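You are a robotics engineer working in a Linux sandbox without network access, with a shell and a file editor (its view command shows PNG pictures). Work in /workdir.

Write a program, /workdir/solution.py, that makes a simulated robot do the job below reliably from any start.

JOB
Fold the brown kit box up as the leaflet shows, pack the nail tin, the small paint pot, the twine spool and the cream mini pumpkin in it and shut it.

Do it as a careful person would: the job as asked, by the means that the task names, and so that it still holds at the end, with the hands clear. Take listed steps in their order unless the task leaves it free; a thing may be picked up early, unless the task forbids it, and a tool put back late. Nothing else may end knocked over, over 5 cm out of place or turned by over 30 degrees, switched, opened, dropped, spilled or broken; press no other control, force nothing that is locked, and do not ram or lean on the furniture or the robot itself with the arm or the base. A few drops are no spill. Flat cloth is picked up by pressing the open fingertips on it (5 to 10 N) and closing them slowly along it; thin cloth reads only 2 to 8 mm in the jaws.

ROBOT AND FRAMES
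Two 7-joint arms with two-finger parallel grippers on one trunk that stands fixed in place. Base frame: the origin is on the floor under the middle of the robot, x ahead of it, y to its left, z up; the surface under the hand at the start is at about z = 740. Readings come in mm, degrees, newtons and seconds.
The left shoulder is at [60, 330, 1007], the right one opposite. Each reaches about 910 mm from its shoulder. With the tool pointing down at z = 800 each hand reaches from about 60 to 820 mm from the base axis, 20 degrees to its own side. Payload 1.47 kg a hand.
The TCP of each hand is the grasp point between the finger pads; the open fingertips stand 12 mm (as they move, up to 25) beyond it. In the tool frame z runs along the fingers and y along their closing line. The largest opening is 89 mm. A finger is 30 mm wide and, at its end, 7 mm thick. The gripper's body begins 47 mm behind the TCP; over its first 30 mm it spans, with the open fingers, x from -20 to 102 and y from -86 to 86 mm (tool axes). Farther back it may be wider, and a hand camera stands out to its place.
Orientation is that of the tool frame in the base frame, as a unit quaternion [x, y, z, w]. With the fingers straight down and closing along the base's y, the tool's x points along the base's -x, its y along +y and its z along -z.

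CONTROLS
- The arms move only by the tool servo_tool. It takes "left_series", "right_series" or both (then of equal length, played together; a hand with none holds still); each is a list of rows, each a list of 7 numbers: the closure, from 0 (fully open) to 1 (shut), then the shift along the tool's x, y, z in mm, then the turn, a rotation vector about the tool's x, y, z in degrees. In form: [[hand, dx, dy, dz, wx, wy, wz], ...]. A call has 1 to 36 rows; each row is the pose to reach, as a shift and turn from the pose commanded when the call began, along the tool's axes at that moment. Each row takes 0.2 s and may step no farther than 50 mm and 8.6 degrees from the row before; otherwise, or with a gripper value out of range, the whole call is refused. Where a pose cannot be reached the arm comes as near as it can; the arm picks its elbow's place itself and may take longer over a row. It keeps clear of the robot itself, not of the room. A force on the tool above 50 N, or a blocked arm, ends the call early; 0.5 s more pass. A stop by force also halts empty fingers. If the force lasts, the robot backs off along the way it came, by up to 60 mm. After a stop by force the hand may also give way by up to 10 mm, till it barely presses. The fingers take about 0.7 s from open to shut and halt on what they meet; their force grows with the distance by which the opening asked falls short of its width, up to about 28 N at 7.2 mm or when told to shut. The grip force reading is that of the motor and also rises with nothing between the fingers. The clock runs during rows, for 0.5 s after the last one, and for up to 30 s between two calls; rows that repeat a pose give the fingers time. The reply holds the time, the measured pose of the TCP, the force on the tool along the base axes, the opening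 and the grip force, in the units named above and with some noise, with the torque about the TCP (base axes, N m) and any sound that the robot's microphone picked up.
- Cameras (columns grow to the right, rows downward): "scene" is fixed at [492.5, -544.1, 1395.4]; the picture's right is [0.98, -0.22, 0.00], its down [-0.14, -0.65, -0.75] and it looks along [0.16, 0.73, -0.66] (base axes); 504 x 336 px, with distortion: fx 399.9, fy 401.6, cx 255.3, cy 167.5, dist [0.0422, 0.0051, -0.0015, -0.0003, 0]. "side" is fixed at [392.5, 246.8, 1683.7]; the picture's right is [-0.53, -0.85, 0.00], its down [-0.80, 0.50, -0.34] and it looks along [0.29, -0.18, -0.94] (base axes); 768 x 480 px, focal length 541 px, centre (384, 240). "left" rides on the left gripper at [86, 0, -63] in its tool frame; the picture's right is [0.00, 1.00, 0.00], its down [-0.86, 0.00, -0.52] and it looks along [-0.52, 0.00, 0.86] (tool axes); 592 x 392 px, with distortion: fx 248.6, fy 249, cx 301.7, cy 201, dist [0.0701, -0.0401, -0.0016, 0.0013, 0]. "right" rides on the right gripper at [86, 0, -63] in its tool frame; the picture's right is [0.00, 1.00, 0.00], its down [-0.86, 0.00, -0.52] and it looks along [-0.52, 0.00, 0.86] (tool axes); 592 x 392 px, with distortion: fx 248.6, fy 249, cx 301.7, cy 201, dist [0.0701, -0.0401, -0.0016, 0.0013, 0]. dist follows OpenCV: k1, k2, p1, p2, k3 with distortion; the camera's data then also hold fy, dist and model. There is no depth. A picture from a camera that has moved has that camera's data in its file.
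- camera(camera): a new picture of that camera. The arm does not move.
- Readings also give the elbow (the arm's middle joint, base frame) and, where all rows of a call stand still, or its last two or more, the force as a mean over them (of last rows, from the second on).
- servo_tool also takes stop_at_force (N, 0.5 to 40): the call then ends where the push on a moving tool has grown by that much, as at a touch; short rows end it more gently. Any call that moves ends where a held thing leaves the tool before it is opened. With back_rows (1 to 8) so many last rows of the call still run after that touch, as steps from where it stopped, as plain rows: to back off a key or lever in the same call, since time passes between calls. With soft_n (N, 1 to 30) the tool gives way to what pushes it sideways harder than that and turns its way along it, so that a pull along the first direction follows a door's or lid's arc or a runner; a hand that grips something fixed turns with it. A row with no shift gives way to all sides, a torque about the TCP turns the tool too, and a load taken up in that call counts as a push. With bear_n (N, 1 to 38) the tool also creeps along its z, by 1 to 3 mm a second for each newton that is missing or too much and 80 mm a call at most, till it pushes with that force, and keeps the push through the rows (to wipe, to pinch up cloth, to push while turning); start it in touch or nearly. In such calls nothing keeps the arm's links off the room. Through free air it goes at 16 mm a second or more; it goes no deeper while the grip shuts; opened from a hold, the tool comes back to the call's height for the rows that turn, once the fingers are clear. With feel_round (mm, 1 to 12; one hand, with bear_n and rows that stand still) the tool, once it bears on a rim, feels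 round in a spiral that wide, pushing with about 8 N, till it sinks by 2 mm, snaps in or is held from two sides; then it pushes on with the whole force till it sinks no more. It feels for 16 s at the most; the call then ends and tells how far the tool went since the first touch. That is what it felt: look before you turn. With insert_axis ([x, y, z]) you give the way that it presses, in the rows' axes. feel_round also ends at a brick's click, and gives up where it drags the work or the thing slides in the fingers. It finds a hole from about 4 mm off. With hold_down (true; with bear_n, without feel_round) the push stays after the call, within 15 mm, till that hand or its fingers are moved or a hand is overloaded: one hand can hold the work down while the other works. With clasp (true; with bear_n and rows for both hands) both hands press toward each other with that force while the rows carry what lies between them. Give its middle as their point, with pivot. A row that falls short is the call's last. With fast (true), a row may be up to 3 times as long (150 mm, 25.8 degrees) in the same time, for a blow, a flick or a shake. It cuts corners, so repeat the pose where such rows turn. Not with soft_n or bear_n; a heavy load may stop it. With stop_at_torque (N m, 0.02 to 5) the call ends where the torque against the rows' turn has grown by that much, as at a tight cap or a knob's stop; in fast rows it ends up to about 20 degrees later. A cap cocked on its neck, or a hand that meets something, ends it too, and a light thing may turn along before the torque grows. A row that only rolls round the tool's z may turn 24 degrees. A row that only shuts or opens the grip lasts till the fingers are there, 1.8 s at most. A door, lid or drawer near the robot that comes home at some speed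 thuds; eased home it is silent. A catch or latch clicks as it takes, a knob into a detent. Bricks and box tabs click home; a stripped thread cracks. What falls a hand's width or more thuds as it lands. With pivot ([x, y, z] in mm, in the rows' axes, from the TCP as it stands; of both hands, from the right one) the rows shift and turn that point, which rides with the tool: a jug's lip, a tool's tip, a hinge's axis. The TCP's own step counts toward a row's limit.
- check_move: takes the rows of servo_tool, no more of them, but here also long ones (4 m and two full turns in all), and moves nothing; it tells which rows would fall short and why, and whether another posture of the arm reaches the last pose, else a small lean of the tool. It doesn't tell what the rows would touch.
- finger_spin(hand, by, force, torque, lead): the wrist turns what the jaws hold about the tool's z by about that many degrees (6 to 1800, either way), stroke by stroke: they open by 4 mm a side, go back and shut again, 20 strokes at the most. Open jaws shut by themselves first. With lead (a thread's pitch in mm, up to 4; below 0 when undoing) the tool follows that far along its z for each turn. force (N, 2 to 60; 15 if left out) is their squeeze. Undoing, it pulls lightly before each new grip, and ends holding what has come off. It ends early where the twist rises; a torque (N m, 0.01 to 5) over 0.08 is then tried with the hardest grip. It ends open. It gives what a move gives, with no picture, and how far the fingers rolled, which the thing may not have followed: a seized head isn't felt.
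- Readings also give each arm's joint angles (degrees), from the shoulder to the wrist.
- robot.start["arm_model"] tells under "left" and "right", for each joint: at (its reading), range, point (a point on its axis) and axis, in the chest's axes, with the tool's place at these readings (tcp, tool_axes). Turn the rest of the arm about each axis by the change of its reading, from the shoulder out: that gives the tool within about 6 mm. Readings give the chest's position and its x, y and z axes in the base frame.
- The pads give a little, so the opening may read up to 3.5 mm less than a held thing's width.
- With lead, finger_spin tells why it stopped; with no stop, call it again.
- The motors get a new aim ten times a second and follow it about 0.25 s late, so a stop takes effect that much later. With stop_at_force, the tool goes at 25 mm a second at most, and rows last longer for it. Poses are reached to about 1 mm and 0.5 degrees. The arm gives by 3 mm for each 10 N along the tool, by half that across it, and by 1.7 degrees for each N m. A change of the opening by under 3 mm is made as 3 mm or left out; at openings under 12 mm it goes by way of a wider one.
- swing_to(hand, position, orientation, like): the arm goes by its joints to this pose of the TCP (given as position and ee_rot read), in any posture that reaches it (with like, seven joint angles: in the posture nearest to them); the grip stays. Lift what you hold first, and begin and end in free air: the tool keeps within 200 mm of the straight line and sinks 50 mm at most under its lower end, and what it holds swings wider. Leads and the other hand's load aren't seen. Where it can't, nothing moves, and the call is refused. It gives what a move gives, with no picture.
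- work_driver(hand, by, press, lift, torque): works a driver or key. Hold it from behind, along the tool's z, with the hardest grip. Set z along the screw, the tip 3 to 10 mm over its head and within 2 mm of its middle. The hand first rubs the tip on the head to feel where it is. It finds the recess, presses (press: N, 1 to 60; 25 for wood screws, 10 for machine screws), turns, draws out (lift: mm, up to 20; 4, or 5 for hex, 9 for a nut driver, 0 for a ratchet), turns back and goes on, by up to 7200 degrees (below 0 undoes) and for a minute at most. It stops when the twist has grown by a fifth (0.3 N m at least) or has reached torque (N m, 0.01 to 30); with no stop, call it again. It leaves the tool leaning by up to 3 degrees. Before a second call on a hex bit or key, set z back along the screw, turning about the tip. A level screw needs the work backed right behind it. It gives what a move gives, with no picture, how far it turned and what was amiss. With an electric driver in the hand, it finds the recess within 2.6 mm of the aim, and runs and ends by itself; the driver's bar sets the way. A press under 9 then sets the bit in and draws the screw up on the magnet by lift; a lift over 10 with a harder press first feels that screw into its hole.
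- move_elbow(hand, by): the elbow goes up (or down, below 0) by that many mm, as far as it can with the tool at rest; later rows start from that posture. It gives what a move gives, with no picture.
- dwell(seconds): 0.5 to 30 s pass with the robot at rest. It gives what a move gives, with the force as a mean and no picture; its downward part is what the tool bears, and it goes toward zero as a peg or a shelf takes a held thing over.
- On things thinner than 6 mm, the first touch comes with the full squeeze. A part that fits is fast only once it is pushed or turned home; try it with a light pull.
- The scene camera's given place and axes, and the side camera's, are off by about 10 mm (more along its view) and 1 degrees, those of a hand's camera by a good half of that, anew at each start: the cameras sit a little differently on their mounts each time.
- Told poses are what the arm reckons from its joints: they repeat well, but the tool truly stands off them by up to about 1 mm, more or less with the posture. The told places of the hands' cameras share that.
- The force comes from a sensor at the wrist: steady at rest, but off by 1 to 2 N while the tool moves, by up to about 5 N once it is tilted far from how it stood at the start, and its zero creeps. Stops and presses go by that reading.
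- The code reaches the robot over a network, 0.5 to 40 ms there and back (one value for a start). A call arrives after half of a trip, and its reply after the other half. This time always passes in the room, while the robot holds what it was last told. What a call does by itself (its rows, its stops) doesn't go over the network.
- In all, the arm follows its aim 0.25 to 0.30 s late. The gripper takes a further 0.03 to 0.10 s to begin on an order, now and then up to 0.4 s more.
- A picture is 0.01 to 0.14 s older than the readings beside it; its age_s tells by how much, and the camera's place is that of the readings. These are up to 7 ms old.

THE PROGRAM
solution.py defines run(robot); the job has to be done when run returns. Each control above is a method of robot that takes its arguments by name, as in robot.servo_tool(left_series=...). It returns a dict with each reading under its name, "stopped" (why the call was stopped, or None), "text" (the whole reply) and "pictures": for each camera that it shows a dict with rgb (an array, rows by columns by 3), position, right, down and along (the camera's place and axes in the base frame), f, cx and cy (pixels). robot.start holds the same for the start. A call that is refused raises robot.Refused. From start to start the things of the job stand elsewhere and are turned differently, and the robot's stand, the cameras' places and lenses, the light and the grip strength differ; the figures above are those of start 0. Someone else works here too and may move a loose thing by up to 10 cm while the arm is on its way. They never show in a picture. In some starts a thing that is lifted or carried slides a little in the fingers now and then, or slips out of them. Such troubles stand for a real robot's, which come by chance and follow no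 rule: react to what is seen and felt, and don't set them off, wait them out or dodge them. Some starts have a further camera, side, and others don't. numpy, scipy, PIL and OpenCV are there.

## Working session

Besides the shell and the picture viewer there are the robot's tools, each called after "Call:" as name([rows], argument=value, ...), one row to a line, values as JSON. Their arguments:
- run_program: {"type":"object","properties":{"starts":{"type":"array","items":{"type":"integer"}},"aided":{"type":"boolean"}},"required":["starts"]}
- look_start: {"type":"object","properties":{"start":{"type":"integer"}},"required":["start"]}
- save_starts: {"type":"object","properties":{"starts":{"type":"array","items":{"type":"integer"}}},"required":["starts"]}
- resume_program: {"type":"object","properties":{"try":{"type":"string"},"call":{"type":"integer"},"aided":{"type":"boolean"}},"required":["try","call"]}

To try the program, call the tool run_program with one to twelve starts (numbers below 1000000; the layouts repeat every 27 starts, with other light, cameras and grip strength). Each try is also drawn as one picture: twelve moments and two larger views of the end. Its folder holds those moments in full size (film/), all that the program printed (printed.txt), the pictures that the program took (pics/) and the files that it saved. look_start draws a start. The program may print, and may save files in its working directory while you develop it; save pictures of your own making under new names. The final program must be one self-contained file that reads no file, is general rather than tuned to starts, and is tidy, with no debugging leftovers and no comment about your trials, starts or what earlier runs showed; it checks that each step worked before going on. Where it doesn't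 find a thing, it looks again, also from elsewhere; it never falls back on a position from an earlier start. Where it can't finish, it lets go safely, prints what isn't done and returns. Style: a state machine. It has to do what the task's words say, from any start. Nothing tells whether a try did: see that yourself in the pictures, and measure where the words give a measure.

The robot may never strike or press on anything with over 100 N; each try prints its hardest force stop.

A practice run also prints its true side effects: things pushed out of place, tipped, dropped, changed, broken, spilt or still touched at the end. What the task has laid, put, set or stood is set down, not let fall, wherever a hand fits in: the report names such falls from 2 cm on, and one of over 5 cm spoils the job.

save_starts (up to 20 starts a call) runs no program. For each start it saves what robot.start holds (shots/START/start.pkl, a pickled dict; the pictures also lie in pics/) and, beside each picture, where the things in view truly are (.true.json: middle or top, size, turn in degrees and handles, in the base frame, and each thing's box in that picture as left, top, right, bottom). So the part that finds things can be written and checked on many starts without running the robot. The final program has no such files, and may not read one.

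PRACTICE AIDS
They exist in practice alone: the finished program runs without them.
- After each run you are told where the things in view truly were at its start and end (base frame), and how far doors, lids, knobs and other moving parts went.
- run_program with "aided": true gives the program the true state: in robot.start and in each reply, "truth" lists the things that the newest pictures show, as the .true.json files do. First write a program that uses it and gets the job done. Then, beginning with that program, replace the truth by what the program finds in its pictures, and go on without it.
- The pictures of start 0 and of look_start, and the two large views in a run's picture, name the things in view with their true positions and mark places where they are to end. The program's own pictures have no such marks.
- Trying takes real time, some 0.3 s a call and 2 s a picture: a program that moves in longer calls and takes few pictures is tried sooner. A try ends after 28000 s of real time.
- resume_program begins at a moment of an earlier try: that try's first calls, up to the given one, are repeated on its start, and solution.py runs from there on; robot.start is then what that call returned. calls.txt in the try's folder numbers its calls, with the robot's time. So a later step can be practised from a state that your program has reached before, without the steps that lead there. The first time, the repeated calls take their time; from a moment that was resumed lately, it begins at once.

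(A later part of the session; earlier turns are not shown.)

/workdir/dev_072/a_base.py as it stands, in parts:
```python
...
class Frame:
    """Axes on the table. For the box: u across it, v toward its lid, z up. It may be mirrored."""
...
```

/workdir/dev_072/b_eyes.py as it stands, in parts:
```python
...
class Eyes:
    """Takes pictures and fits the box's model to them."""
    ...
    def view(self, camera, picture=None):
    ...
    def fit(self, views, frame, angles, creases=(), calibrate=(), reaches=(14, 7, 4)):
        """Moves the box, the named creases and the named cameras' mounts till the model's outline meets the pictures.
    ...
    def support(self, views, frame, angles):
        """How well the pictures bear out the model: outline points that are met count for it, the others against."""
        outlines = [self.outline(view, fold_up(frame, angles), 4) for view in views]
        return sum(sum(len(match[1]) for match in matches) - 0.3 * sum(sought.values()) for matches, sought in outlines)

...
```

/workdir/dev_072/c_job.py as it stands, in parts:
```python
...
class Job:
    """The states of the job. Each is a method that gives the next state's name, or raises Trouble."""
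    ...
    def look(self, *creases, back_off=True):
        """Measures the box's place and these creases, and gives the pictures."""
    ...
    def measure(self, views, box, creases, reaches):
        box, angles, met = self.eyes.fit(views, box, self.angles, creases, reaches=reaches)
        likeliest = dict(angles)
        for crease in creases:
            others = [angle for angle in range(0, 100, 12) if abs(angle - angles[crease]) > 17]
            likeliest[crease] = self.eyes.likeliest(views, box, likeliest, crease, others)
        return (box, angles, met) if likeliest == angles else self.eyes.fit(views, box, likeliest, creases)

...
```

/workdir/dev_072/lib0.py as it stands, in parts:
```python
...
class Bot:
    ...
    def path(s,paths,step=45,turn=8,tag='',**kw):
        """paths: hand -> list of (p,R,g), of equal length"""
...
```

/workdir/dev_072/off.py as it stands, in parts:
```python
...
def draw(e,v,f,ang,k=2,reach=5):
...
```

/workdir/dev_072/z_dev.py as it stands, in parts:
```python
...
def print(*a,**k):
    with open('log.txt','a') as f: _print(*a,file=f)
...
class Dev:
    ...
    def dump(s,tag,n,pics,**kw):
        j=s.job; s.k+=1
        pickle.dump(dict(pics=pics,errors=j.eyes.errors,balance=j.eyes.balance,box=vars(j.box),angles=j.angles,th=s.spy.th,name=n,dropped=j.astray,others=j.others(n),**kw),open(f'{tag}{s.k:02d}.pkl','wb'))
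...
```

View /workdir/runs/073_start80/film.png

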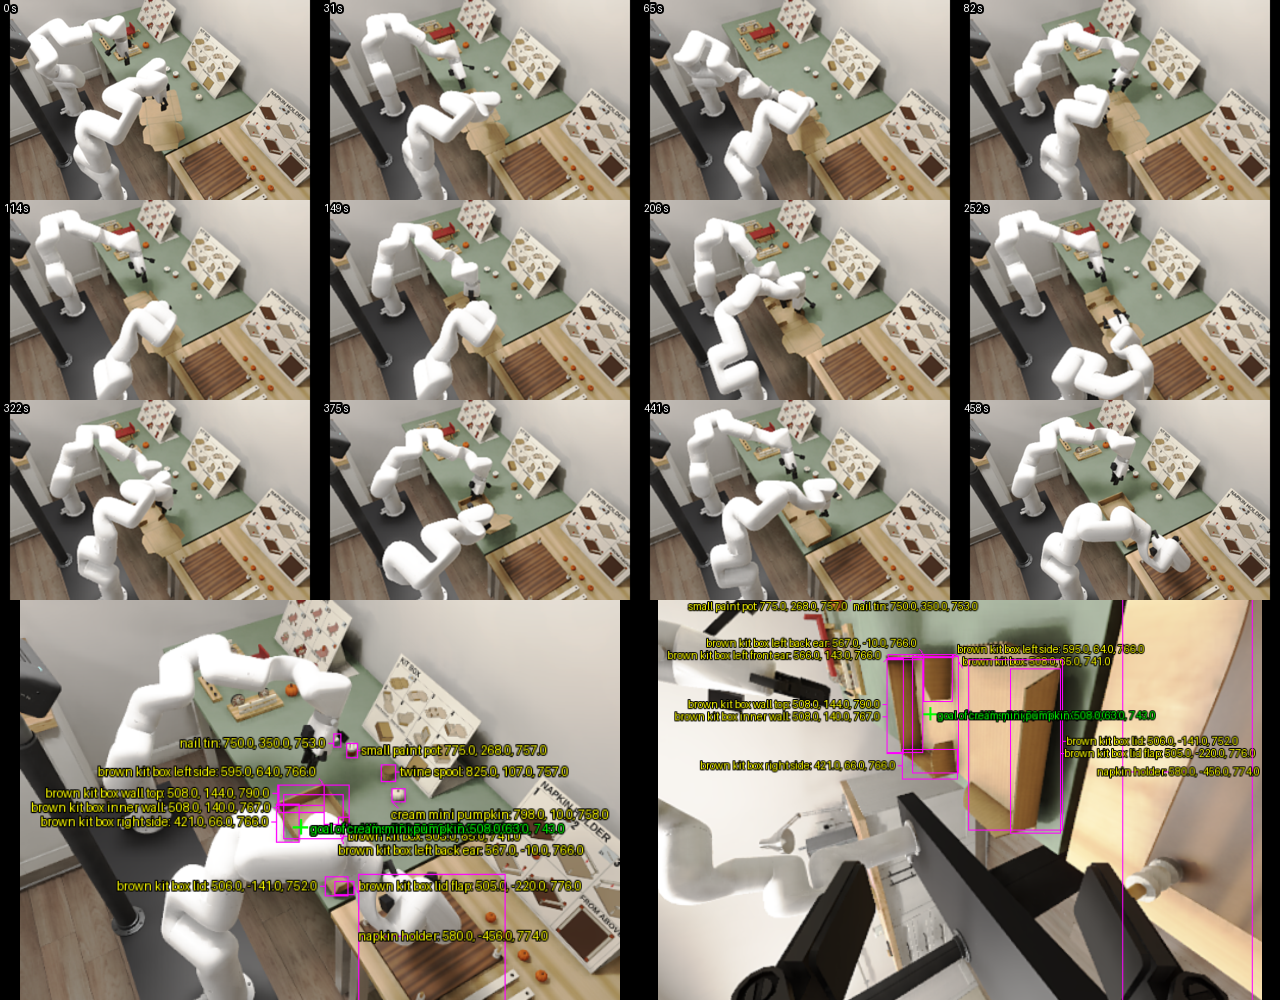

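```bash
cd /workdir; cat dev/b_eyes.py; cat dev/off.py
```

```text
# ---------------------------------------------------------------- the box's shape

SIDE_HINGE, END_HINGE, EAR_HINGE, CARD, WALL = 86.5, 81.5, 78.3, 3.0, 48.0


def both_halves(half):
    return half + [(-u, v) for u, v in half[::-1]]


def cut_blank():
    """The flat blank's panels: name -> (parent, a point on the crease, the way out from it, outline)."""
    panels = {
        "bottom": (None, (0, 0), (0, 1), both_halves([(86.5, -81.5), (86.5, 81.5)])),
        "front wall": ("bottom", (0, -81.5), (0, -1), both_halves([(87, -81.5), (87, -129.5)])),
        "wall top": ("front wall", (0, -129.5), (0, -1), both_halves([(87, -129.5), (87, -136.2)])),
        "inner wall": ("wall top", (0, -136.2), (0, -1), both_halves(
            [(83.5, -136.2), (80.5, -182), (64, -182), (62, -185), (32, -185), (30, -182)])),
        "back wall": ("bottom", (0, 81.5), (0, 1), both_halves([(85, 81.5), (85, 129.7)])),
        "lid": ("back wall", (0, 129.7), (0, 1), both_halves([(82, 129.7), (82, 282.8)])),
        "flap": ("lid", (0, 282.8), (0, 1), both_halves([(75.5, 282.8), (65.5, 323)])),
    }
    for name, sign in (("near", -1), ("far", 1)):
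        def sided(outline):
            return [(sign * u, v) for u, v in outline]

        panels[name + " side"] = ("bottom", (sign * 86.5, 0), (sign, 0),
                                  sided([(86.5, -78.3), (135, -78.3), (135, 78.3), (86.5, 78.3)]))
        for end, out, tip in (("front", -1, 138.3), ("back", 1, 133)):
            ear = [(89.5, 78.3), (132, 78.3), (132, tip - 16), (122, tip), (93, tip), (89.5, tip - 4)]
            panels[f"{name} {end} ear"] = (name + " side", (0, out * 78.3), (0, out),
                                           sided([(u, out * v) for u, v in ear]))
        panels[name + " wing"] = ("lid", (sign * 82, 0), (sign, 0), sided(
            [(82, 137), (92, 141), (101, 147), (111, 162), (122, 181), (122, 263), (82, 276)]))
    return panels


PANELS = cut_blank()


def rim_points(outline, spacing=5.0):
    """Points along an outline, halfway through the card, and the outline's direction at each."""
    points, directions = [], []
    corners = np.column_stack([outline, np.full(len(outline), CARD / 2)])
    for first, last in zip(corners, np.roll(corners, -1, axis=0)):
        count = max(int(np.linalg.norm(last - first) / spacing), 1)
        for part in (np.arange(count) + 0.5) / count:
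            points.append(first + part * (last - first))
            directions.append(unit(last - first))
    return np.array(points), np.array(directions)


RIMS = {name: rim_points(panel[3]) for name, panel in PANELS.items()}


def fold_up(frame, angles):
    """Where the panels are at these angles: name -> (matrix, shift), from the flat blank to the base frame."""
    placed = {None: (frame.axes, frame.origin)}
    for name, (parent, crease, out, _) in PANELS.items():
        matrix, shift = placed[parent]
        fold, pivot = turn((out[1], -out[0], 0), angles.get(name, 0)), np.array([*crease, CARD / 2])
        placed[name] = (matrix @ fold, shift + matrix @ (pivot - fold @ pivot))
    del placed[None]
    return placed


# ---------------------------------------------------------------- pictures

class View:
    """A picture, where it was taken from, and how its camera sits wrong on its mount."""

    def __init__(self, camera, picture, error, balance):
        self.camera, self.error = camera, error
        self.position = np.array(picture["position"], float)
        self.axes = np.column_stack([picture[axis] for axis in ("right", "down", "along")])
        self.focal = np.array([picture["f"], picture.get("fy", picture["f"])])
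        self.centre = np.array([picture["cx"], picture["cy"]])
        self.distortion = np.array(picture.get("dist", np.zeros(5)), float)
        self.rgb = cv2.GaussianBlur(picture["rgb"].astype(np.float32), (0, 0), 0.7) * np.float32(balance)

    def place(self, error=None):
        error = self.error if error is None else error
        return self.position + self.axes @ error[:3], self.axes @ Rotation.from_rotvec(error[3:], degrees=True).as_matrix()

    def project(self, points, error=None):
        position, axes = self.place(error)
        local = (np.asarray(points, float) - position) @ axes
        x, y = np.moveaxis(np.clip(local[..., :2] / np.maximum(local[..., 2:], 1), -1.7, 1.7), -1, 0)
        k1, k2, p1, p2, k3 = self.distortion
        r = np.minimum(x * x + y * y, 2.4)
        gain = 1 + r * (k1 + r * (k2 + r * k3))
        bent = [x * gain + 2 * p1 * x * y + p2 * (r + 2 * x * x), y * gain + p1 * (r + 2 * y * y) + 2 * p2 * x * y]
        return np.stack(bent, axis=-1) * self.focal + self.centre

    def on_level(self, pixels, height):
        """The points at this height over the table that these pixels show."""
        position, axes = self.place()
        flat = cv2.undistortPoints(((pixels - self.centre) / self.focal).reshape(-1, 1, 2), np.eye(3), self.distortion)
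        rays = np.column_stack([flat.reshape(-1, 2), np.ones(len(pixels))]) @ axes.T
        return position + rays * (TABLE + height - position[2]) / np.minimum(rays[:, 2:], -0.01)

    def shows(self, pixels, margin=3):
        return np.all((pixels > margin) & (pixels < np.array(self.rgb.shape[1::-1]) - 1 - margin), axis=-1)

    def colours(self, pixels):
        return cv2.remap(self.rgb, pixels.astype(np.float32), None, cv2.INTER_LINEAR)

    def silhouette(self, placed):
        mask = np.zeros(self.rgb.shape[:2], np.uint8)
        for name, (matrix, shift) in placed.items():
            for face in (-CARD / 2, CARD / 2):
                pixels = self.project((RIMS[name][0] + face * Z) @ matrix.T + shift)
                cv2.fillPoly(mask, [np.round(8 * pixels).astype(np.int32)], 1, shift=3)
        return mask


def greenness(rgb):
    return (rgb[..., 1] - rgb[..., 0]) / (rgb[..., 1] + 10)


def warmth(rgb):
    return (rgb[..., 0] - rgb[..., 2]) / (rgb[..., 1] + 10)


def is_table(rgb):
    return (greenness(rgb) > 0.05) & (rgb[..., 1] > 45) & (warmth(rgb) < 0.14)


def is_card(rgb):
    return (warmth(rgb) > 0.17) & (greenness(rgb) < 0.05) & (rgb[..., 0] > 70)


def table_grid(step, height=0.0, near=330, far=1000, right=-520, left=640):
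    x, y = np.meshgrid(np.arange(near, far, step), np.arange(right, left, step), indexing="ij")
    return np.stack([x, y, np.full(x.shape, TABLE + height)], axis=-1).astype(float)


class Eyes:
    """Takes pictures and fits the box's model to them."""

    def __init__(self, robot):
        self.robot = robot
        self.cameras = list(robot.start["pictures"])
        self.errors = {camera: np.zeros(6) for camera in self.cameras}
        self.balance = {}
        self.edge = None

    def view(self, camera, picture=None):
        picture = picture or self.robot.camera(camera=camera)["pictures"][camera]
        if camera not in self.balance:
            raw = View(camera, picture, self.errors[camera], 1)
            pixels = raw.project(table_grid(12, 0, 460, 860, -230, 370))
            rgb = raw.colours(pixels)[raw.shows(pixels)]
            rgb = rgb[(rgb[:, 1] > 60) & (rgb[:, 1] < 245) & (rgb[:, 1] > 1.03 * rgb[:, 2])]
            if len(rgb) < 150:
                return raw
            table = np.median(rgb[greenness(rgb) > np.percentile(greenness(rgb), 80) - 0.03], axis=0)
            self.balance[camera] = np.array([0.89, 1, 0.87]) * table[1] / table
        return View(camera, picture, self.errors[camera], self.balance[camera])

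    def rough_box(self, views, angles, mirrors=(1, -1), step=4):
        """Slides the box's shape over a map of the table. The result is good to a centimetre or two."""
        grid = table_grid(step, CARD, 150, 1050, -600, 750)
        green, card = np.zeros((2, *grid.shape[:2]), np.float32)
        for view in views:
            rgb = view.colours(view.project(grid))
            green, card = green + is_table(rgb), card + is_card(rgb)
        evidence = (card - green) / np.maximum(card + green, 1)
        evidence[grid[..., 0] < 400] = 0
        best, half = (-np.inf,), 352 // step
        for heading in range(-60, 61, 4):
            for mirror in mirrors:
                shape = np.zeros((2 * half + 1,) * 2, np.uint8)
                for name, (matrix, shift) in fold_up(Frame(0, 0, heading, mirror), angles).items():
                    corners = (RIMS[name][0] @ matrix.T + shift)[:, 1::-1]
                    cv2.fillPoly(shape, [np.round(corners / step + half).astype(np.int32)], 1)
                ring = cv2.dilate(shape, np.ones((11, 11), np.uint8)) - shape
                weights = np.float32(shape / shape.sum() - ring / ring.sum())
                score = cv2.filter2D(evidence, -1, weights, borderType=cv2.BORDER_CONSTANT)
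                peak = np.unravel_index(score.argmax(), score.shape)
                if score[peak] > best[0]:
                    best = (score[peak], Frame(*grid[peak][:2], heading, mirror))
        self.score = best[0]  #dev
        return best[1] if best[0] > 0.6 else None

    def outline(self, view, placed, reach):
        """Looks for the card's outline near where the model puts it, up to `reach` mm away.

        Gives a list of (panel, points on the flat blank, outward normals, pixels found, mm per pixel), and how
        many points were looked for on each panel.
        """
        mask, matches, sought = view.silhouette(placed), [], {}
        for name, (matrix, shift) in placed.items():
            flat, directions = RIMS[name]
            points = flat @ matrix.T + shift
            pixels = view.project(points)
            along = view.project(points + directions @ matrix.T) - pixels
            normals = along[:, ::-1] * [1, -1] / (np.linalg.norm(along, axis=1, keepdims=True) + 1e-9)
            scale = (points - view.position) @ view.axes[:, 2] / view.focal[0]

            def covered(distance):
                spots = pixels + normals * (distance * (1.5 + 2.5 / scale))[:, None]
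                return cv2.remap(mask, spots[None].astype(np.float32), None, cv2.INTER_NEAREST)[0] > 0

            ahead, behind = covered(1), covered(-1)
            keep = (ahead != behind) & ~np.where(ahead, covered(-2.2), covered(2.2)) & view.shows(pixels, 6) & (scale > 0.2)
            normals = normals * np.where(ahead, -1, 1)[:, None]
            face = np.sign(np.sum((view.project(points + matrix[:, 2]) - pixels) * normals, axis=1))
            flat = flat + CARD / 2 * face[:, None] * Z
            flat, normals, scale = flat[keep], normals[keep], scale[keep]
            if not keep.any():
                continue
            pixels = view.project(flat @ matrix.T + shift)
            span = int(2 * max(reach / np.median(scale), 2.5)) + 5
            offsets = np.arange(-span, span + 1) / 2
            rgb = view.colours(pixels[:, None] + offsets[:, None] * normals[:, None])
            over_floor = view.on_level(pixels + 3 * normals, 0)[:, :1] < (self.edge.origin[0] if self.edge else 0)
            tan = rgb[..., 0] - rgb[..., 2] + 0.5 * over_floor * rgb[..., 0]
            drop = tan[:, :-4] - tan[:, 4:]
            valid = is_card(rgb[:, :-8]) & (rgb[:, 8:, 1] > 45) & (over_floor | is_table(rgb[:, 8:]))
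            merit = drop[:, 2:-2] * valid * np.exp(-(offsets[4:-4] / span * 2) ** 2 / 2)
            rows, peak = np.arange(len(flat)), merit.argmax(axis=1) + 2
            before, at, after = (drop[rows, peak + shift] for shift in (-1, 0, 1))
            found = offsets[peak + 2] + np.clip((before - after) / np.minimum(before - 2 * at + after, -1e-3), -1, 1) / 4
            good = merit.max(axis=1) > 12
            sought[name] = len(flat)
            matches.append((name, flat[good], normals[good], (pixels + found[:, None] * normals)[good], scale[good]))
        return matches, sought

    def fit(self, views, frame, angles, creases=(), calibrate=(), reaches=(14, 7, 4)):
        """Moves the box, the named creases and the named cameras' mounts till the model's outline meets the pictures.

        Gives the frame, the angles, and for each view the share of the outline that was met.
        """
        def unpack(x):
            moved = Frame(*(frame.origin[:2] + x[:2]), frame.heading + x[2], frame.mirror)
            folded = {**angles, **{name: angles.get(name, 0) + by for name, by in zip(creases, x[3:])}}
            return moved, folded, dict(zip(calibrate, x[3 + len(creases):].reshape(-1, 6)))

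        def misses(x):
            moved, folded, errors = unpack(x)
            placed, gaps = fold_up(moved, folded), []
            for view, (matches, _) in zip(views, outlines):
                points = [flat @ placed[name][0].T + placed[name][1] for name, flat, *_ in matches]
                normals, pixels = (np.concatenate([match[k] for match in matches] + [np.zeros((0, 2))]) for k in (2, 3))
                seen = view.project(np.concatenate(points + [np.zeros((0, 3))]), errors.get(view.camera))
                gaps.append(np.sum((seen - pixels) * normals, axis=1))
            return gaps

        x = np.concatenate([np.zeros(3 + len(creases)), *[self.errors[camera] for camera in calibrate]])
        slack = np.array([60, 60, 20] + [40] * len(creases) + [6, 6, 8, 0.7, 0.7, 0.7] * len(calibrate))
        for reach in reaches:
            outlines = [self.outline(view, fold_up(*unpack(x)[:2]), reach) for view in views]
            x = least_squares(lambda x: np.concatenate([*misses(x), x / slack]), x, loss="cauchy",
                              f_scale=max(reach / 6, 0.7), x_scale=slack, max_nfev=12, diff_step=None).x
            for camera, error in unpack(x)[2].items():
                self.errors[camera][:] = error
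        met = [np.sum(np.abs(gaps) < 1.3) / max(sum(sought.values()), 1) for gaps, (_, sought) in zip(misses(x), outlines)]
        return *unpack(x)[:2], met

    def support(self, views, frame, angles):
        """How well the pictures bear out the model: outline points that are met count for it, the others against."""
        outlines = [self.outline(view, fold_up(frame, angles), 4) for view in views]
        return sum(sum(len(match[1]) for match in matches) - 0.3 * sum(sought.values()) for matches, sought in outlines)

    def likeliest(self, views, frame, angles, crease, others):
        """A crease's expected angle, unless the pictures clearly speak for one of the others."""
        supports = {angle: self.support(views, frame, {**angles, crease: angle}) for angle in others}
        supports[angles.get(crease, 0)] = self.support(views, frame, angles) + 25
        return max(supports, key=supports.get)

    def find_edge(self, views):
        """The table's near edge, as a frame on it with its first axis pointing in over the table."""
        points = []
        for view in views:
            grid = table_grid(1, 0, 340, 500, -220, 380)[:, ::6]
            pixels = view.project(grid)
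            rgb, shown = view.colours(pixels), view.shows(pixels)
            green = cv2.blur(greenness(rgb), (1, 3))
            rise = (green[6:] - green[:-6]) * (is_table(rgb[6:]) & ~is_card(rgb[:-6]) | is_table(rgb[6:]) & (rgb[:-6, :, 1] < 0.85 * rgb[6:, :, 1]))
            rise *= shown[6:] & shown[:-6] & (rgb[:-6, :, 1] > 45)
            for column in np.flatnonzero(rise.max(axis=0) > 0.08):
                peak = rise[:, column].argmax()
                near = slice(max(peak - 4, 0), peak + 5)
                weights = np.maximum(rise[near, column] - rise[peak, column] / 2, 0)
                points.append(np.average(grid[3:-3][near, column, :2], axis=0, weights=weights))
        if len(points) < 30:
            return None
        x, y = np.array(points).T
        start = x[np.argmax((np.abs(x - x[:, None]) < 4).sum(axis=1))]
        at, slope = least_squares(lambda line: line[0] + line[1] * y - x, [start, 0], loss="cauchy").x
        return Frame(at, 0, -np.degrees(np.arctan(slope)))
import sys; sys.path.insert(0,'/workdir/dev')
import pickle,json,glob,time
exec(open('/workdir/dev/a_base.py').read()); exec(open('/workdir/dev/b_eyes.py').read())
np.set_printoptions(precision=1,suppress=True,linewidth=200)
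def truth(s):
    th={}
    for f in glob.glob(f'/workdir/shots/{s}/pics/*.true.json'):
        for t in json.load(open(f))['things']: th[t['name'].replace('brown kit box','').strip() or 'box']=t
    return th
def start(s): return pickle.load(open(f'/workdir/shots/{s}/start.pkl','rb'))
class Fake:
    def __init__(s,st): s.start=st
def tframe(b):
    yaw=b['yaw']; m=1 if cosd(yaw)>0 else -1
    return Frame(b['centre'][0],b['centre'][1],(yaw if m>0 else yaw%360-180),m)
def draw(e,v,f,ang,k=2,reach=5):
    im=cv2.resize(v.rgb.clip(0,255).astype(np.uint8)[...,::-1],None,fx=k,fy=k,interpolation=cv2.INTER_CUBIC).copy()
    pl=fold_up(f,ang)
    for n,(M,t) in pl.items():
        for p in v.project(RIMS[n][0]@M.T+t): cv2.circle(im,tuple(((p+.5)*k).astype(int)),1,(255,0,0),-1)
    for m in e.outline(v,pl,reach)[0]:
        for p in m[3]: cv2.circle(im,tuple(((p+.5)*k).astype(int)),1,(0,0,255),-1)
    return im
```

```bash
cd /workdir; cat > /tmp/f1.py <<'E'
import sys; sys.path.insert(0,'/workdir/dev')
exec(open('/workdir/dev/off.py').read())
def load(f):
    d=pickle.load(open(f,'rb'))
    e=Eyes.__new__(Eyes); e.errors=d['errors']; e.balance=d['balance']; e.cameras=list(d['errors'])
    fr=lambda v:Frame(*v['origin'][:2],v['heading'],v['mirror'])
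    e.edge=fr(d['edge']); views=[e.view(c,p) for c,p in d['pics']]
    return d,e,views,fr
if __name__=='__main__':
    d,e,views,fr=load(sys.argv[1]); box=fr(d['box']); ang=d['angles']
    print(d['prior'][1], d['true'][1])
    for back in (5,8,11,14):
        print(back,[round(e.support(views,box,{**ang,'back wall':back,'flap':a})) for a in range(0,100,10)])
    T={**ang,**d['true'][1]}
    ims=[draw(e,v,box,T,2) for v in views[:2]]+[cv2.resize(draw(e,v,box,T,2),(1184,784)) for v in views[2:]]
    im=np.vstack([np.hstack(ims[:2]),np.hstack((ims[2:]*2)[:2])]); cv2.imwrite('/workdir/pics/a.png',cv2.resize(im,None,fx=.7,fy=.7,interpolation=cv2.INTER_AREA))
E
python3 /tmp/f1.py runs/073_start80/look15.pkl
```

```text
{'near side': 89, 'far side': 89, 'near front ear': 83, 'far front ear': 83, 'near back ear': 95, 'far back ear': 95, 'front wall': 90, 'wall top': 83, 'inner wall': 97, 'back wall': 11, 'lid': 0, 'near wing': np.float64(74.49809723229774), 'far wing': np.float64(68.15548609285383), 'flap': 80} {'lid': -1.4, 'back wall': 9.9, 'near wing': 71.7, 'near back ear': 96.2, 'far wing': 71.4, 'flap': 79.5, 'near front ear': 89.6, 'far back ear': 96.9, 'inner wall': 98.8, 'near side': 88.9, 'front wall': 89.5, 'wall top': 80.2, 'far front ear': 89.6, 'far side': 88.8}
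5 [462, 462, 464, 466, 470, 479, 488, 481, 483, 480]
8 [480, 483, 486, 497, 512, 515, 518, 517, 512, 511]
11 [487, 492, 499, 507, 508, 504, 505, 503, 502, 504]
14 [460, 461, 465, 464, 455, 435, 452, 448, 449, 443]
```

View /workdir/pics/a.png

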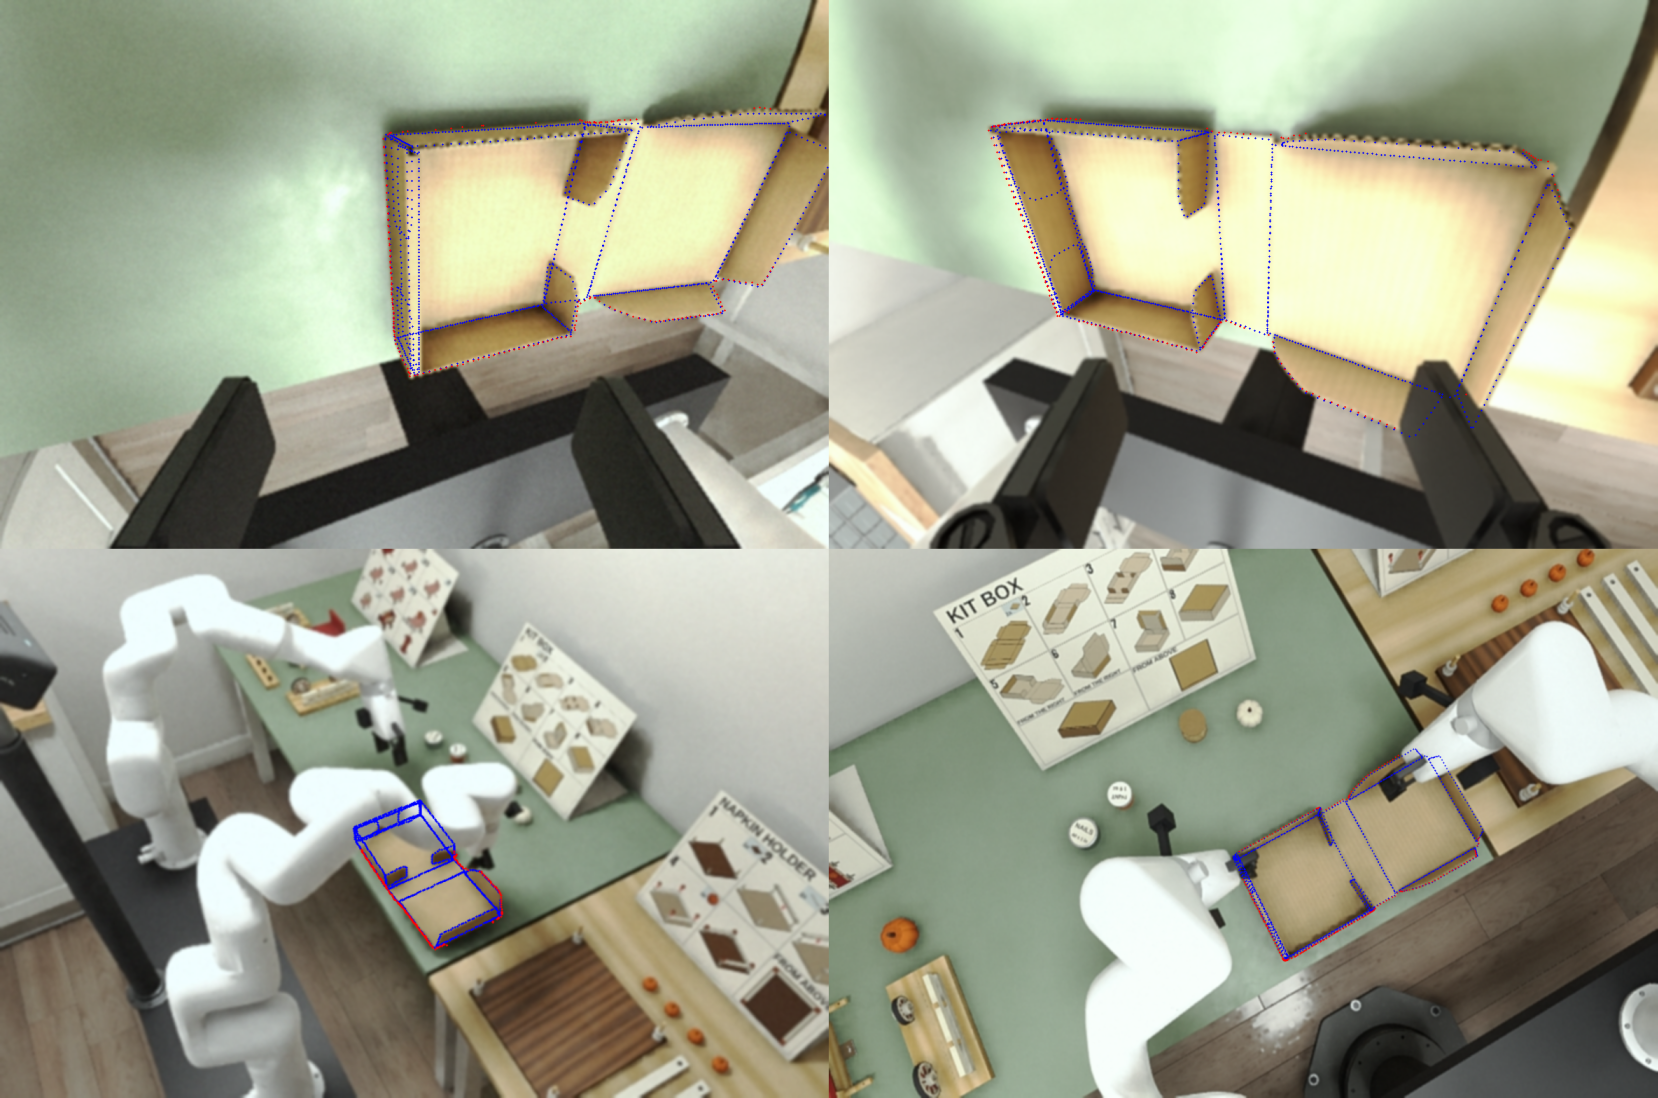

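```bash
cd /workdir; cat > /tmp/f2.py <<'E'
import glob,pickle,re,numpy as np,collections
rows=collections.defaultdict(list); n=0
for f in sorted(glob.glob('/workdir/runs/0[5-9]*/look*.pkl')):
    try: d=pickle.load(open(f,'rb'))
    except Exception as e: continue
    if not d.get('true') or not d.get('prior') or d['tag']!='look': continue
    n+=1
    T=d['true'][1]; pr=d['prior']
    for c in pr[2]:
        if c in T and abs(T[c]-pr[1].get(c,0))<12: rows[(c,pr[2])].append((d['angles'][c]-T[c],d['angles'][c],f[14:]))
print(n)
for k,v in rows.items():
    if len(v)<15: continue
    e=np.array([x[0] for x in v]); o=np.argsort(e)
    print(k[0],'|',','.join(k[1]),len(v),'err sd %.1f'%e.std(),np.percentile(e,[0,2,50,98,100]).round(0),'min meas %.0f'%min(x[1] for x in v),v[o[0]][2],v[o[-1]][2])
E
python3 /tmp/f2.py; du -sh runs; df -h /workdir | tail -1
```

```text
1222
near side | near side 73 err sd 0.5 [-1. -0.  1.  2.  2.] min meas 76 064_start61/look04.pkl 056_start12/look03.pkl
near side | near side,far side 215 err sd 0.6 [-1.  0.  1.  2.  3.] min meas 68 055_start8/look06.pkl 062_start3/look05.pkl
far side | near side,far side 214 err sd 1.8 [-25.  -1.   0.   1.   3.] min meas 40 055_start4/look06.pkl 055_start8/look06.pkl
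far side | near side,far side,front wall 141 err sd 1.1 [-3. -1.  1.  2. 11.] min meas 47 055_start4/look07.pkl 056_start4/look08.pkl
front wall | near side,far side,front wall 141 err sd 1.4 [-7. -5.  2.  3.  3.] min meas 0 056_start4/look08.pkl 073_start82/look08.pkl
near side | near side,far side,front wall 141 err sd 1.4 [-2. -1.  1.  5.  9.] min meas 71 056_start19/look09.pkl 056_start4/look08.pkl
back wall | back wall,lid 65 err sd 1.2 [-1. -1.  1.  4.  5.] min meas 31 072_start41/look42.pkl 072_start41/look43.pkl
lid | back wall,lid 64 err sd 1.4 [-6. -4. -2.  1.  1.] min meas -6 073_start81/look12.pkl 068_start44/look13.pkl
back wall | back wall 342 err sd 0.7 [-2. -2. -1.  1.  6.] min meas -0 067_start38/look23.pkl 066_start33/look25.pkl
back wall | back wall,near wing,far wing 55 err sd 1.3 [-3. -2.  0.  3.  4.] min meas 30 068_start44/look14.pkl 073_start81/look13.pkl
near wing | back wall,near wing,far wing 55 err sd 5.9 [-3. -1.  2. 28. 28.] min meas 68 068_start45/look14.pkl 066_start32/look13.pkl
far wing | back wall,near wing,far wing 55 err sd 2.0 [-5. -4. -1.  3.  4.] min meas 67 072_start41/look13.pkl 067_start37/look13.pkl
back wall | back wall,flap 57 err sd 0.4 [-2. -1. -1. -0.  0.] min meas 3 073_start80/look17.pkl 067_start37/look14.pkl
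flap | back wall,flap 55 err sd 4.3 [-30.  -5.   0.   3.   4.] min meas 50 073_start80/look15.pkl 067_start31/look14.pkl
11G	runs
/dev/vda        252G   13G   69G  16% /
```

```bash
cd /workdir; cat > /tmp/f3.py <<'E'
exec(open('/tmp/f1.py').read().split("if __name__")[0])
import collections
R=collections.defaultdict(list)
for f in sorted(glob.glob('/workdir/runs/0[67]*/look*.pkl')):
    d=pickle.load(open(f,'rb'))
    if not d.get('true') or not d.get('prior') or d['tag']!='look': continue
    cr=d['prior'][2]; T=d['true'][1]
    if cr not in (('back wall','flap'),('back wall','near wing','far wing'),('back wall','lid')) or T.get('back wall',90)>40: continue
    d,e,views,fr=load(f); ang=dict(d['prior'][1])
    box,ang,met=e.fit(views,fr(d['prior'][0]),ang,('back wall',))
    S=lambda c,a:e.support(views,box,{**ang,c:a})
    for c,exp in (('flap',80),('near wing',72),('far wing',72)):
        if c not in T: continue
        if T[c]>60 and c in cr: R[c,'folded'].append((S(c,exp)-max(S(c,a) for a in (0,20,40)),f[14:]))
        if T[c]<5 and (c=='flap')==('near wing' in cr): R[c,'flat'].append((S(c,exp)-max(S(c,a) for a in (0,20,40)),f[14:]))
for k,v in R.items():
    v.sort(); print(k,len(v),np.percentile([x[0] for x in v],[0,5,25,50,75,95,100]).round(),v[0][1],v[-1][1])
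E
timeout 570 python3 /tmp/f3.py
```

```text
('near wing', 'flat') 55 [-116. -100.  -71.  -63.  -49.  -30.   -7.] 064_start61/look12.pkl 068_start45/look13.pkl
('far wing', 'flat') 55 [-114. -101.  -66.  -53.  -47.  -35.  -27.] 062_start8/look13.pkl 073_start85/look12.pkl
('flap', 'flat') 55 [-141. -126. -102.  -86.  -66.  -36.  -23.] 068_start41/look13.pkl 062_start25/look14.pkl
('near wing', 'folded') 55 [ 14.  22.  40.  58.  72. 107. 117.] 072_start45/look14.pkl 072_start41/look13.pkl
('far wing', 'folded') 55 [ 15.  18.  21.  30.  43.  92. 108.] 062_start22/look14.pkl 068_start43/look14.pkl
('flap', 'folded') 57 [-2.  1. 21. 43. 55. 63. 83.] 073_start80/look16.pkl 073_start82/look14.pkl
```

```bash
cd /workdir; cat > /tmp/f4.py <<'E'
import glob,re,numpy as np
rows=[]
for f in sorted(glob.glob('/workdir/runs/0[67]*/log.txt')):
    for l in open(f):
        m=re.search(r'look(\d+) .*met\[([\d ]+)\].*\| d\[([^\]]*)\]',l)
        if m:
            met=np.array(m.group(2).split(),float); e=np.linalg.norm(np.array(m.group(3).split(),float))
            rows.append((met.mean(),np.sort(met)[-2:].mean(),met.max(),e,f[14:-8],m.group(1),met))
print(len(rows))
for k in (0,1,2):
    rows.sort(key=lambda r:r[k]); print(k,np.percentile([r[k] for r in rows],[0,.5,1,2,5,50]).round())
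    for r in rows[:7]: print('  ',r[4],r[5],r[6],round(r[3],1))
rows.sort(key=lambda r:-r[3])
for r in rows[:6]: print('err',r[4],r[5],r[6],round(r[3],1))
E
python3 /tmp/f4.py; grep -h "survey" runs/0[67]*/log.txt | sed 's/.*met\[\([0-9 ]*\)\].*/\1/' | awk '{s=0;for(i=1;i<=NF;i++)s+=$i; print s/NF}' | sort -n | head -4
```

```text
1072
0 [27. 33. 34. 37. 41. 57.]
   067_start35 101 [ 0. 91. 13.  4.] 947.1
   064_start63 11 [28. 43.  1. 48.] 2.1
   066_start31 11 [24. 48. 12. 44.] 2.4
   073_start80 12 [23. 51. 15. 40.] 1.0
   073_start76 13 [30. 51.  5. 44.] 1.4
   073_start85 11 [17. 36. 19. 58.] 0.8
   067_start31 11 [24. 57.  9. 44.] 2.1
1 [42. 45. 46. 48. 54. 68.]
   073_start83 11 [29. 35. 31. 49.] 1.4
   073_start81 12 [30. 43. 31. 43.] 1.2
   064_start63 13 [20. 29. 33. 54.] 1.3
   062_start25 12 [22. 39. 50. 26.] 2.3
   066_start31 12 [22. 35. 34. 55.] 0.2
   073_start81 13 [26. 46. 34. 44.] 0.8
   064_start63 11 [28. 43.  1. 48.] 2.1
2 [43. 50. 51. 53. 58. 73.]
   073_start81 12 [30. 43. 31. 43.] 1.2
   073_start81 13 [26. 46. 34. 44.] 0.8
   064_start63 11 [28. 43.  1. 48.] 2.1
   066_start31 11 [24. 48. 12. 44.] 2.4
   073_start83 11 [29. 35. 31. 49.] 1.4
   062_start25 12 [22. 39. 50. 26.] 2.3
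   073_start76 12 [44. 50.  6. 43.] 2.5
err 067_start35 101 [ 0. 91. 13.  4.] 947.1
err 068_start41 42 [71. 72. 32. 89.] 33.0
err 068_start41 43 [60. 61. 43. 88.] 32.8
err 068_start41 41 [39. 27. 35. 73.] 31.9
err 062_start28 6 [29. 33. 62. 27.] 9.8
err 072_start41 43 [41. 50. 32. 61.] 4.8
68.125
68.875
70.375
71.375
```

```bash
cd /workdir; cat >> /tmp/f4.py <<'E'
import collections
print(collections.Counter(len(r[6]) for r in rows))
print(sorted({r[4] for r in rows if len(r[6])<4}))
r3=[r for r in rows if len(r[6])<4]; r3.sort(key=lambda r:r[0])
for r in r3[:8]: print('  ',r[4],r[5],r[6],round(r[3],1))
r4=[r for r in rows if len(r[6])==4]; r4.sort(key=lambda r:r[6][:3].mean())
print(np.percentile([r[6][:3].mean() for r in r4],[0,.5,1,2,5,10]))
for r in r4[:8]: print('  4',r[4],r[5],r[6],round(r[3],1))
E
python3 /tmp/f4.py | tail -20; for s in 0 1 2 3 4 5 6 7 8 9 10 11 12 13 14 15 16 17 18 19 20 21 22 23 24 25 26; do ls shots/$s/pics/*side.png >/dev/null 2>&1 || echo -n "$s "; done; echo; for d in runs/065* runs/073*; do ls $d/pics | grep -q side || echo -n "$d "; done
```

```text
   073_start83 11 [29. 35. 31. 49.] 1.4
   062_start25 12 [22. 39. 50. 26.] 2.3
   073_start76 12 [44. 50.  6. 43.] 2.5
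err 067_start35 101 [ 0. 91. 13.  4.] 947.1
err 068_start41 42 [71. 72. 32. 89.] 33.0
err 068_start41 43 [60. 61. 43. 88.] 32.8
err 068_start41 41 [39. 27. 35. 73.] 31.9
err 062_start28 6 [29. 33. 62. 27.] 9.8
err 072_start41 43 [41. 50. 32. 61.] 4.8
Counter({4: 1072})
[]
[24.         26.90333333 28.66666667 30.14       34.66666667 38.7       ]
  4 064_start63 11 [28. 43.  1. 48.] 2.1
  4 073_start79 12 [24. 32. 16. 77.] 1.8
  4 073_start85 11 [17. 36. 19. 58.] 0.8
  4 064_start63 12 [24. 21. 34. 57.] 0.7
  4 073_start79 13 [23. 29. 28. 79.] 1.5
  4 073_start79 14 [27. 25. 28. 76.] 1.2
  4 064_start63 13 [20. 29. 33. 54.] 1.3
  4 066_start31 11 [24. 48. 12. 44.] 2.4
```

Call:
save_starts(starts=[1001,5002,20003,77777,123456,345678,500001,654321,800002,999998])

```text
shots/1001: start.pkl, pics/000_scene.true.json, pics/000_right.true.json, pics/000_left.true.json, pics/000_side.true.json
shots/5002: start.pkl, pics/000_scene.true.json, pics/000_right.true.json, pics/000_left.true.json, pics/000_side.true.json
shots/20003: start.pkl, pics/000_scene.true.json, pics/000_right.true.json, pics/000_left.true.json, pics/000_side.true.json
shots/77777: start.pkl, pics/000_scene.true.json, pics/000_right.true.json, pics/000_left.true.json, pics/000_side.true.json
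shots/123456: start.pkl, pics/000_scene.true.json, pics/000_right.true.json, pics/000_left.true.json, pics/000_side.true.json
shots/345678: start.pkl, pics/000_scene.true.json, pics/000_right.true.json, pics/000_left.true.json, pics/000_side.true.json
shots/500001: start.pkl, pics/000_scene.true.json, pics/000_right.true.json, pics/000_left.true.json, pics/000_side.true.json
shots/654321: start.pkl, pics/000_scene.true.json, pics/000_right.true.json, pics/000_left.true.json, pics/000_side.true.json
shots/800002: start.pkl, pics/000_scene.true.json, pics/000_right.true.json, pics/000_left.true.json, pics/000_side.true.json
shots/999998: start.pkl, pics/000_scene.true.json, pics/000_right.true.json, pics/000_left.true.json, pics/000_side.true.json
```

```bash
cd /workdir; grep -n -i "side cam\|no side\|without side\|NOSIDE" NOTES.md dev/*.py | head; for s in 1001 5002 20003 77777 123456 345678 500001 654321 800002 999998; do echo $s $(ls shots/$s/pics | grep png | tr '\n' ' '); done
```

```text
1001 000_left.png 000_right.png 000_scene.png 000_side.png
5002 000_left.png 000_right.png 000_scene.png 000_side.png
20003 000_left.png 000_right.png 000_scene.png 000_side.png
77777 000_left.png 000_right.png 000_scene.png 000_side.png
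123456 000_left.png 000_right.png 000_scene.png 000_side.png
345678 000_left.png 000_right.png 000_scene.png 000_side.png
500001 000_left.png 000_right.png 000_scene.png 000_side.png
654321 000_left.png 000_right.png 000_scene.png 000_side.png
800002 000_left.png 000_right.png 000_scene.png 000_side.png
999998 000_left.png 000_right.png 000_scene.png 000_side.png
```

```bash
cd /workdir; cat > /tmp/g1.py <<'E'
import sys,glob,pickle,os
os.environ['OMP_NUM_THREADS']='1'; os.environ['OPENBLAS_NUM_THREADS']='1'
g={}; exec(''.join(open(f'/workdir/dev/{n}.py').read() for n in ('a_base','b_eyes','b_things','c_job')),g); globals().update(g)
cv2.setNumThreads(1)
from multiprocessing import Pool
fr=lambda v:Frame(*v['origin'][:2],v['heading'],v['mirror'])
def one(f):
    d=pickle.load(open(f,'rb'))
    if not d.get('true') or not d.get('prior') or d['tag']!='look': return
    e=Eyes.__new__(Eyes); e.errors=d['errors']; e.balance=d['balance']; e.cameras=list(d['errors']); e.edge=fr(d['edge'])
    views=[e.view(c,p) for c,p in d['pics'] if c!='side']
    j=Job.__new__(Job); j.eyes=e; j.angles=dict(d['prior'][1]); cr=d['prior'][2]
    box,ang,met=j.measure(views,fr(d['prior'][0]),cr,(14,7,4))
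    T=fr(d['true'][0]); B=fr(d['box'])
    return dict(f=f[14:],cr=cr,met=np.array(met),n=len(d['prior'][1]),e=np.linalg.norm((box.origin-T.origin)[:2]),h=box.heading-T.heading,e0=np.linalg.norm((B.origin-T.origin)[:2]),
       ang={c:(ang[c],d['angles'][c],d['true'][1].get(c),d['prior'][1].get(c)) for c in cr})
if __name__=='__main__':
    fs=sorted(sum([glob.glob(f'/workdir/runs/{r}_*/look*.pkl') for r in sys.argv[1:]],[]))
    with Pool(2) as p: R=[r for r in p.map(one,fs,4) if r]
    pickle.dump(R,open('/tmp/g1.pkl','wb'))
E
cat > /tmp/g2.py <<'E'
import pickle,numpy as np,collections
np.set_printoptions(precision=2,suppress=True,linewidth=200)
R=pickle.load(open('/tmp/g1.pkl','rb')); print(len(R))
G=collections.defaultdict(list)
for r in R: G[r['n'],r['cr']].append(r)
for k,v in sorted(G.items()):
    if len(v)<8: continue
    w=max(v,key=lambda r:r['e']); m=min(v,key=lambda r:r['met'].mean())
    print(k[0],','.join(k[1]),len(v),'e %.1f/%.1f (with side %.1f/%.1f) h%.1f'%(np.median([r['e'] for r in v]),w['e'],np.median([r['e0'] for r in v]),max(r['e0'] for r in v),max(abs(r['h']) for r in v)),'met',m['met'],
      ' '.join('%s[%.0f,%.0f]'%(c,*np.percentile([r['ang'][c][0]-r['ang'][c][2] for r in v if r['ang'][c][2] is not None],[0,100])) for c in k[1]))
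E
time timeout 570 python3 /tmp/g1.py 062 064 066 073; python3 /tmp/g2.py
```

```text
617
0  50 e 0.9/2.7 (with side 0.8/2.6) h1.0 met [0.36 0.18 0.35] 
1 near side 36 e 0.9/2.1 (with side 0.9/2.2) h0.7 met [0.47 0.37 0.36] near side[-1,2]
2 near side,far side 35 e 0.8/3.4 (with side 0.8/1.8) h0.9 met [0.61 0.32 0.24] near side[-1,6] far side[-6,1]
4 near side,far side 35 e 0.9/2.5 (with side 0.9/2.4) h0.8 met [0.59 0.3  0.27] near side[-0,2] far side[-3,1]
6 near side,far side 35 e 1.0/2.0 (with side 1.0/2.0) h0.9 met [0.53 0.31 0.25] near side[-1,2] far side[-1,1]
7 near side,far side,front wall 72 e 1.1/2.7 (with side 1.1/2.3) h1.1 met [0.52 0.27 0.18] near side[-2,6] far side[-1,3] front wall[-0,4]
9  35 e 1.3/2.5 (with side 1.1/2.4) h1.0 met [0.47 0.36 0.12] 
10 back wall 35 e 1.5/3.4 (with side 1.4/3.0) h1.2 met [0.28 0.47 0.01] back wall[-1,1]
10 back wall,lid 35 e 1.5/2.8 (with side 1.1/2.4) h0.9 met [0.23 0.19 0.4 ] back wall[-2,3] lid[-5,2]
13 back wall,near wing,far wing 35 e 1.2/2.8 (with side 1.0/2.6) h1.0 met [0.19 0.23 0.39] back wall[-2,3] near wing[-9,15] far wing[-38,5]
14  25 e 1.2/2.4 (with side 1.3/2.0) h1.3 met [0.62 0.54 0.06] 
14 back wall 143 e 1.1/107.0 (with side 0.9/2.5) h86.2 met [0.03 0.03 0.  ] back wall[-6,98]
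14 back wall,flap 37 e 1.1/2.4 (with side 1.0/2.3) h1.5 met [0.51 0.49 0.18] back wall[-2,-0] flap[-29,8]
real	4m21.041s
user	8m24.731s
sys	0m3.003s
```

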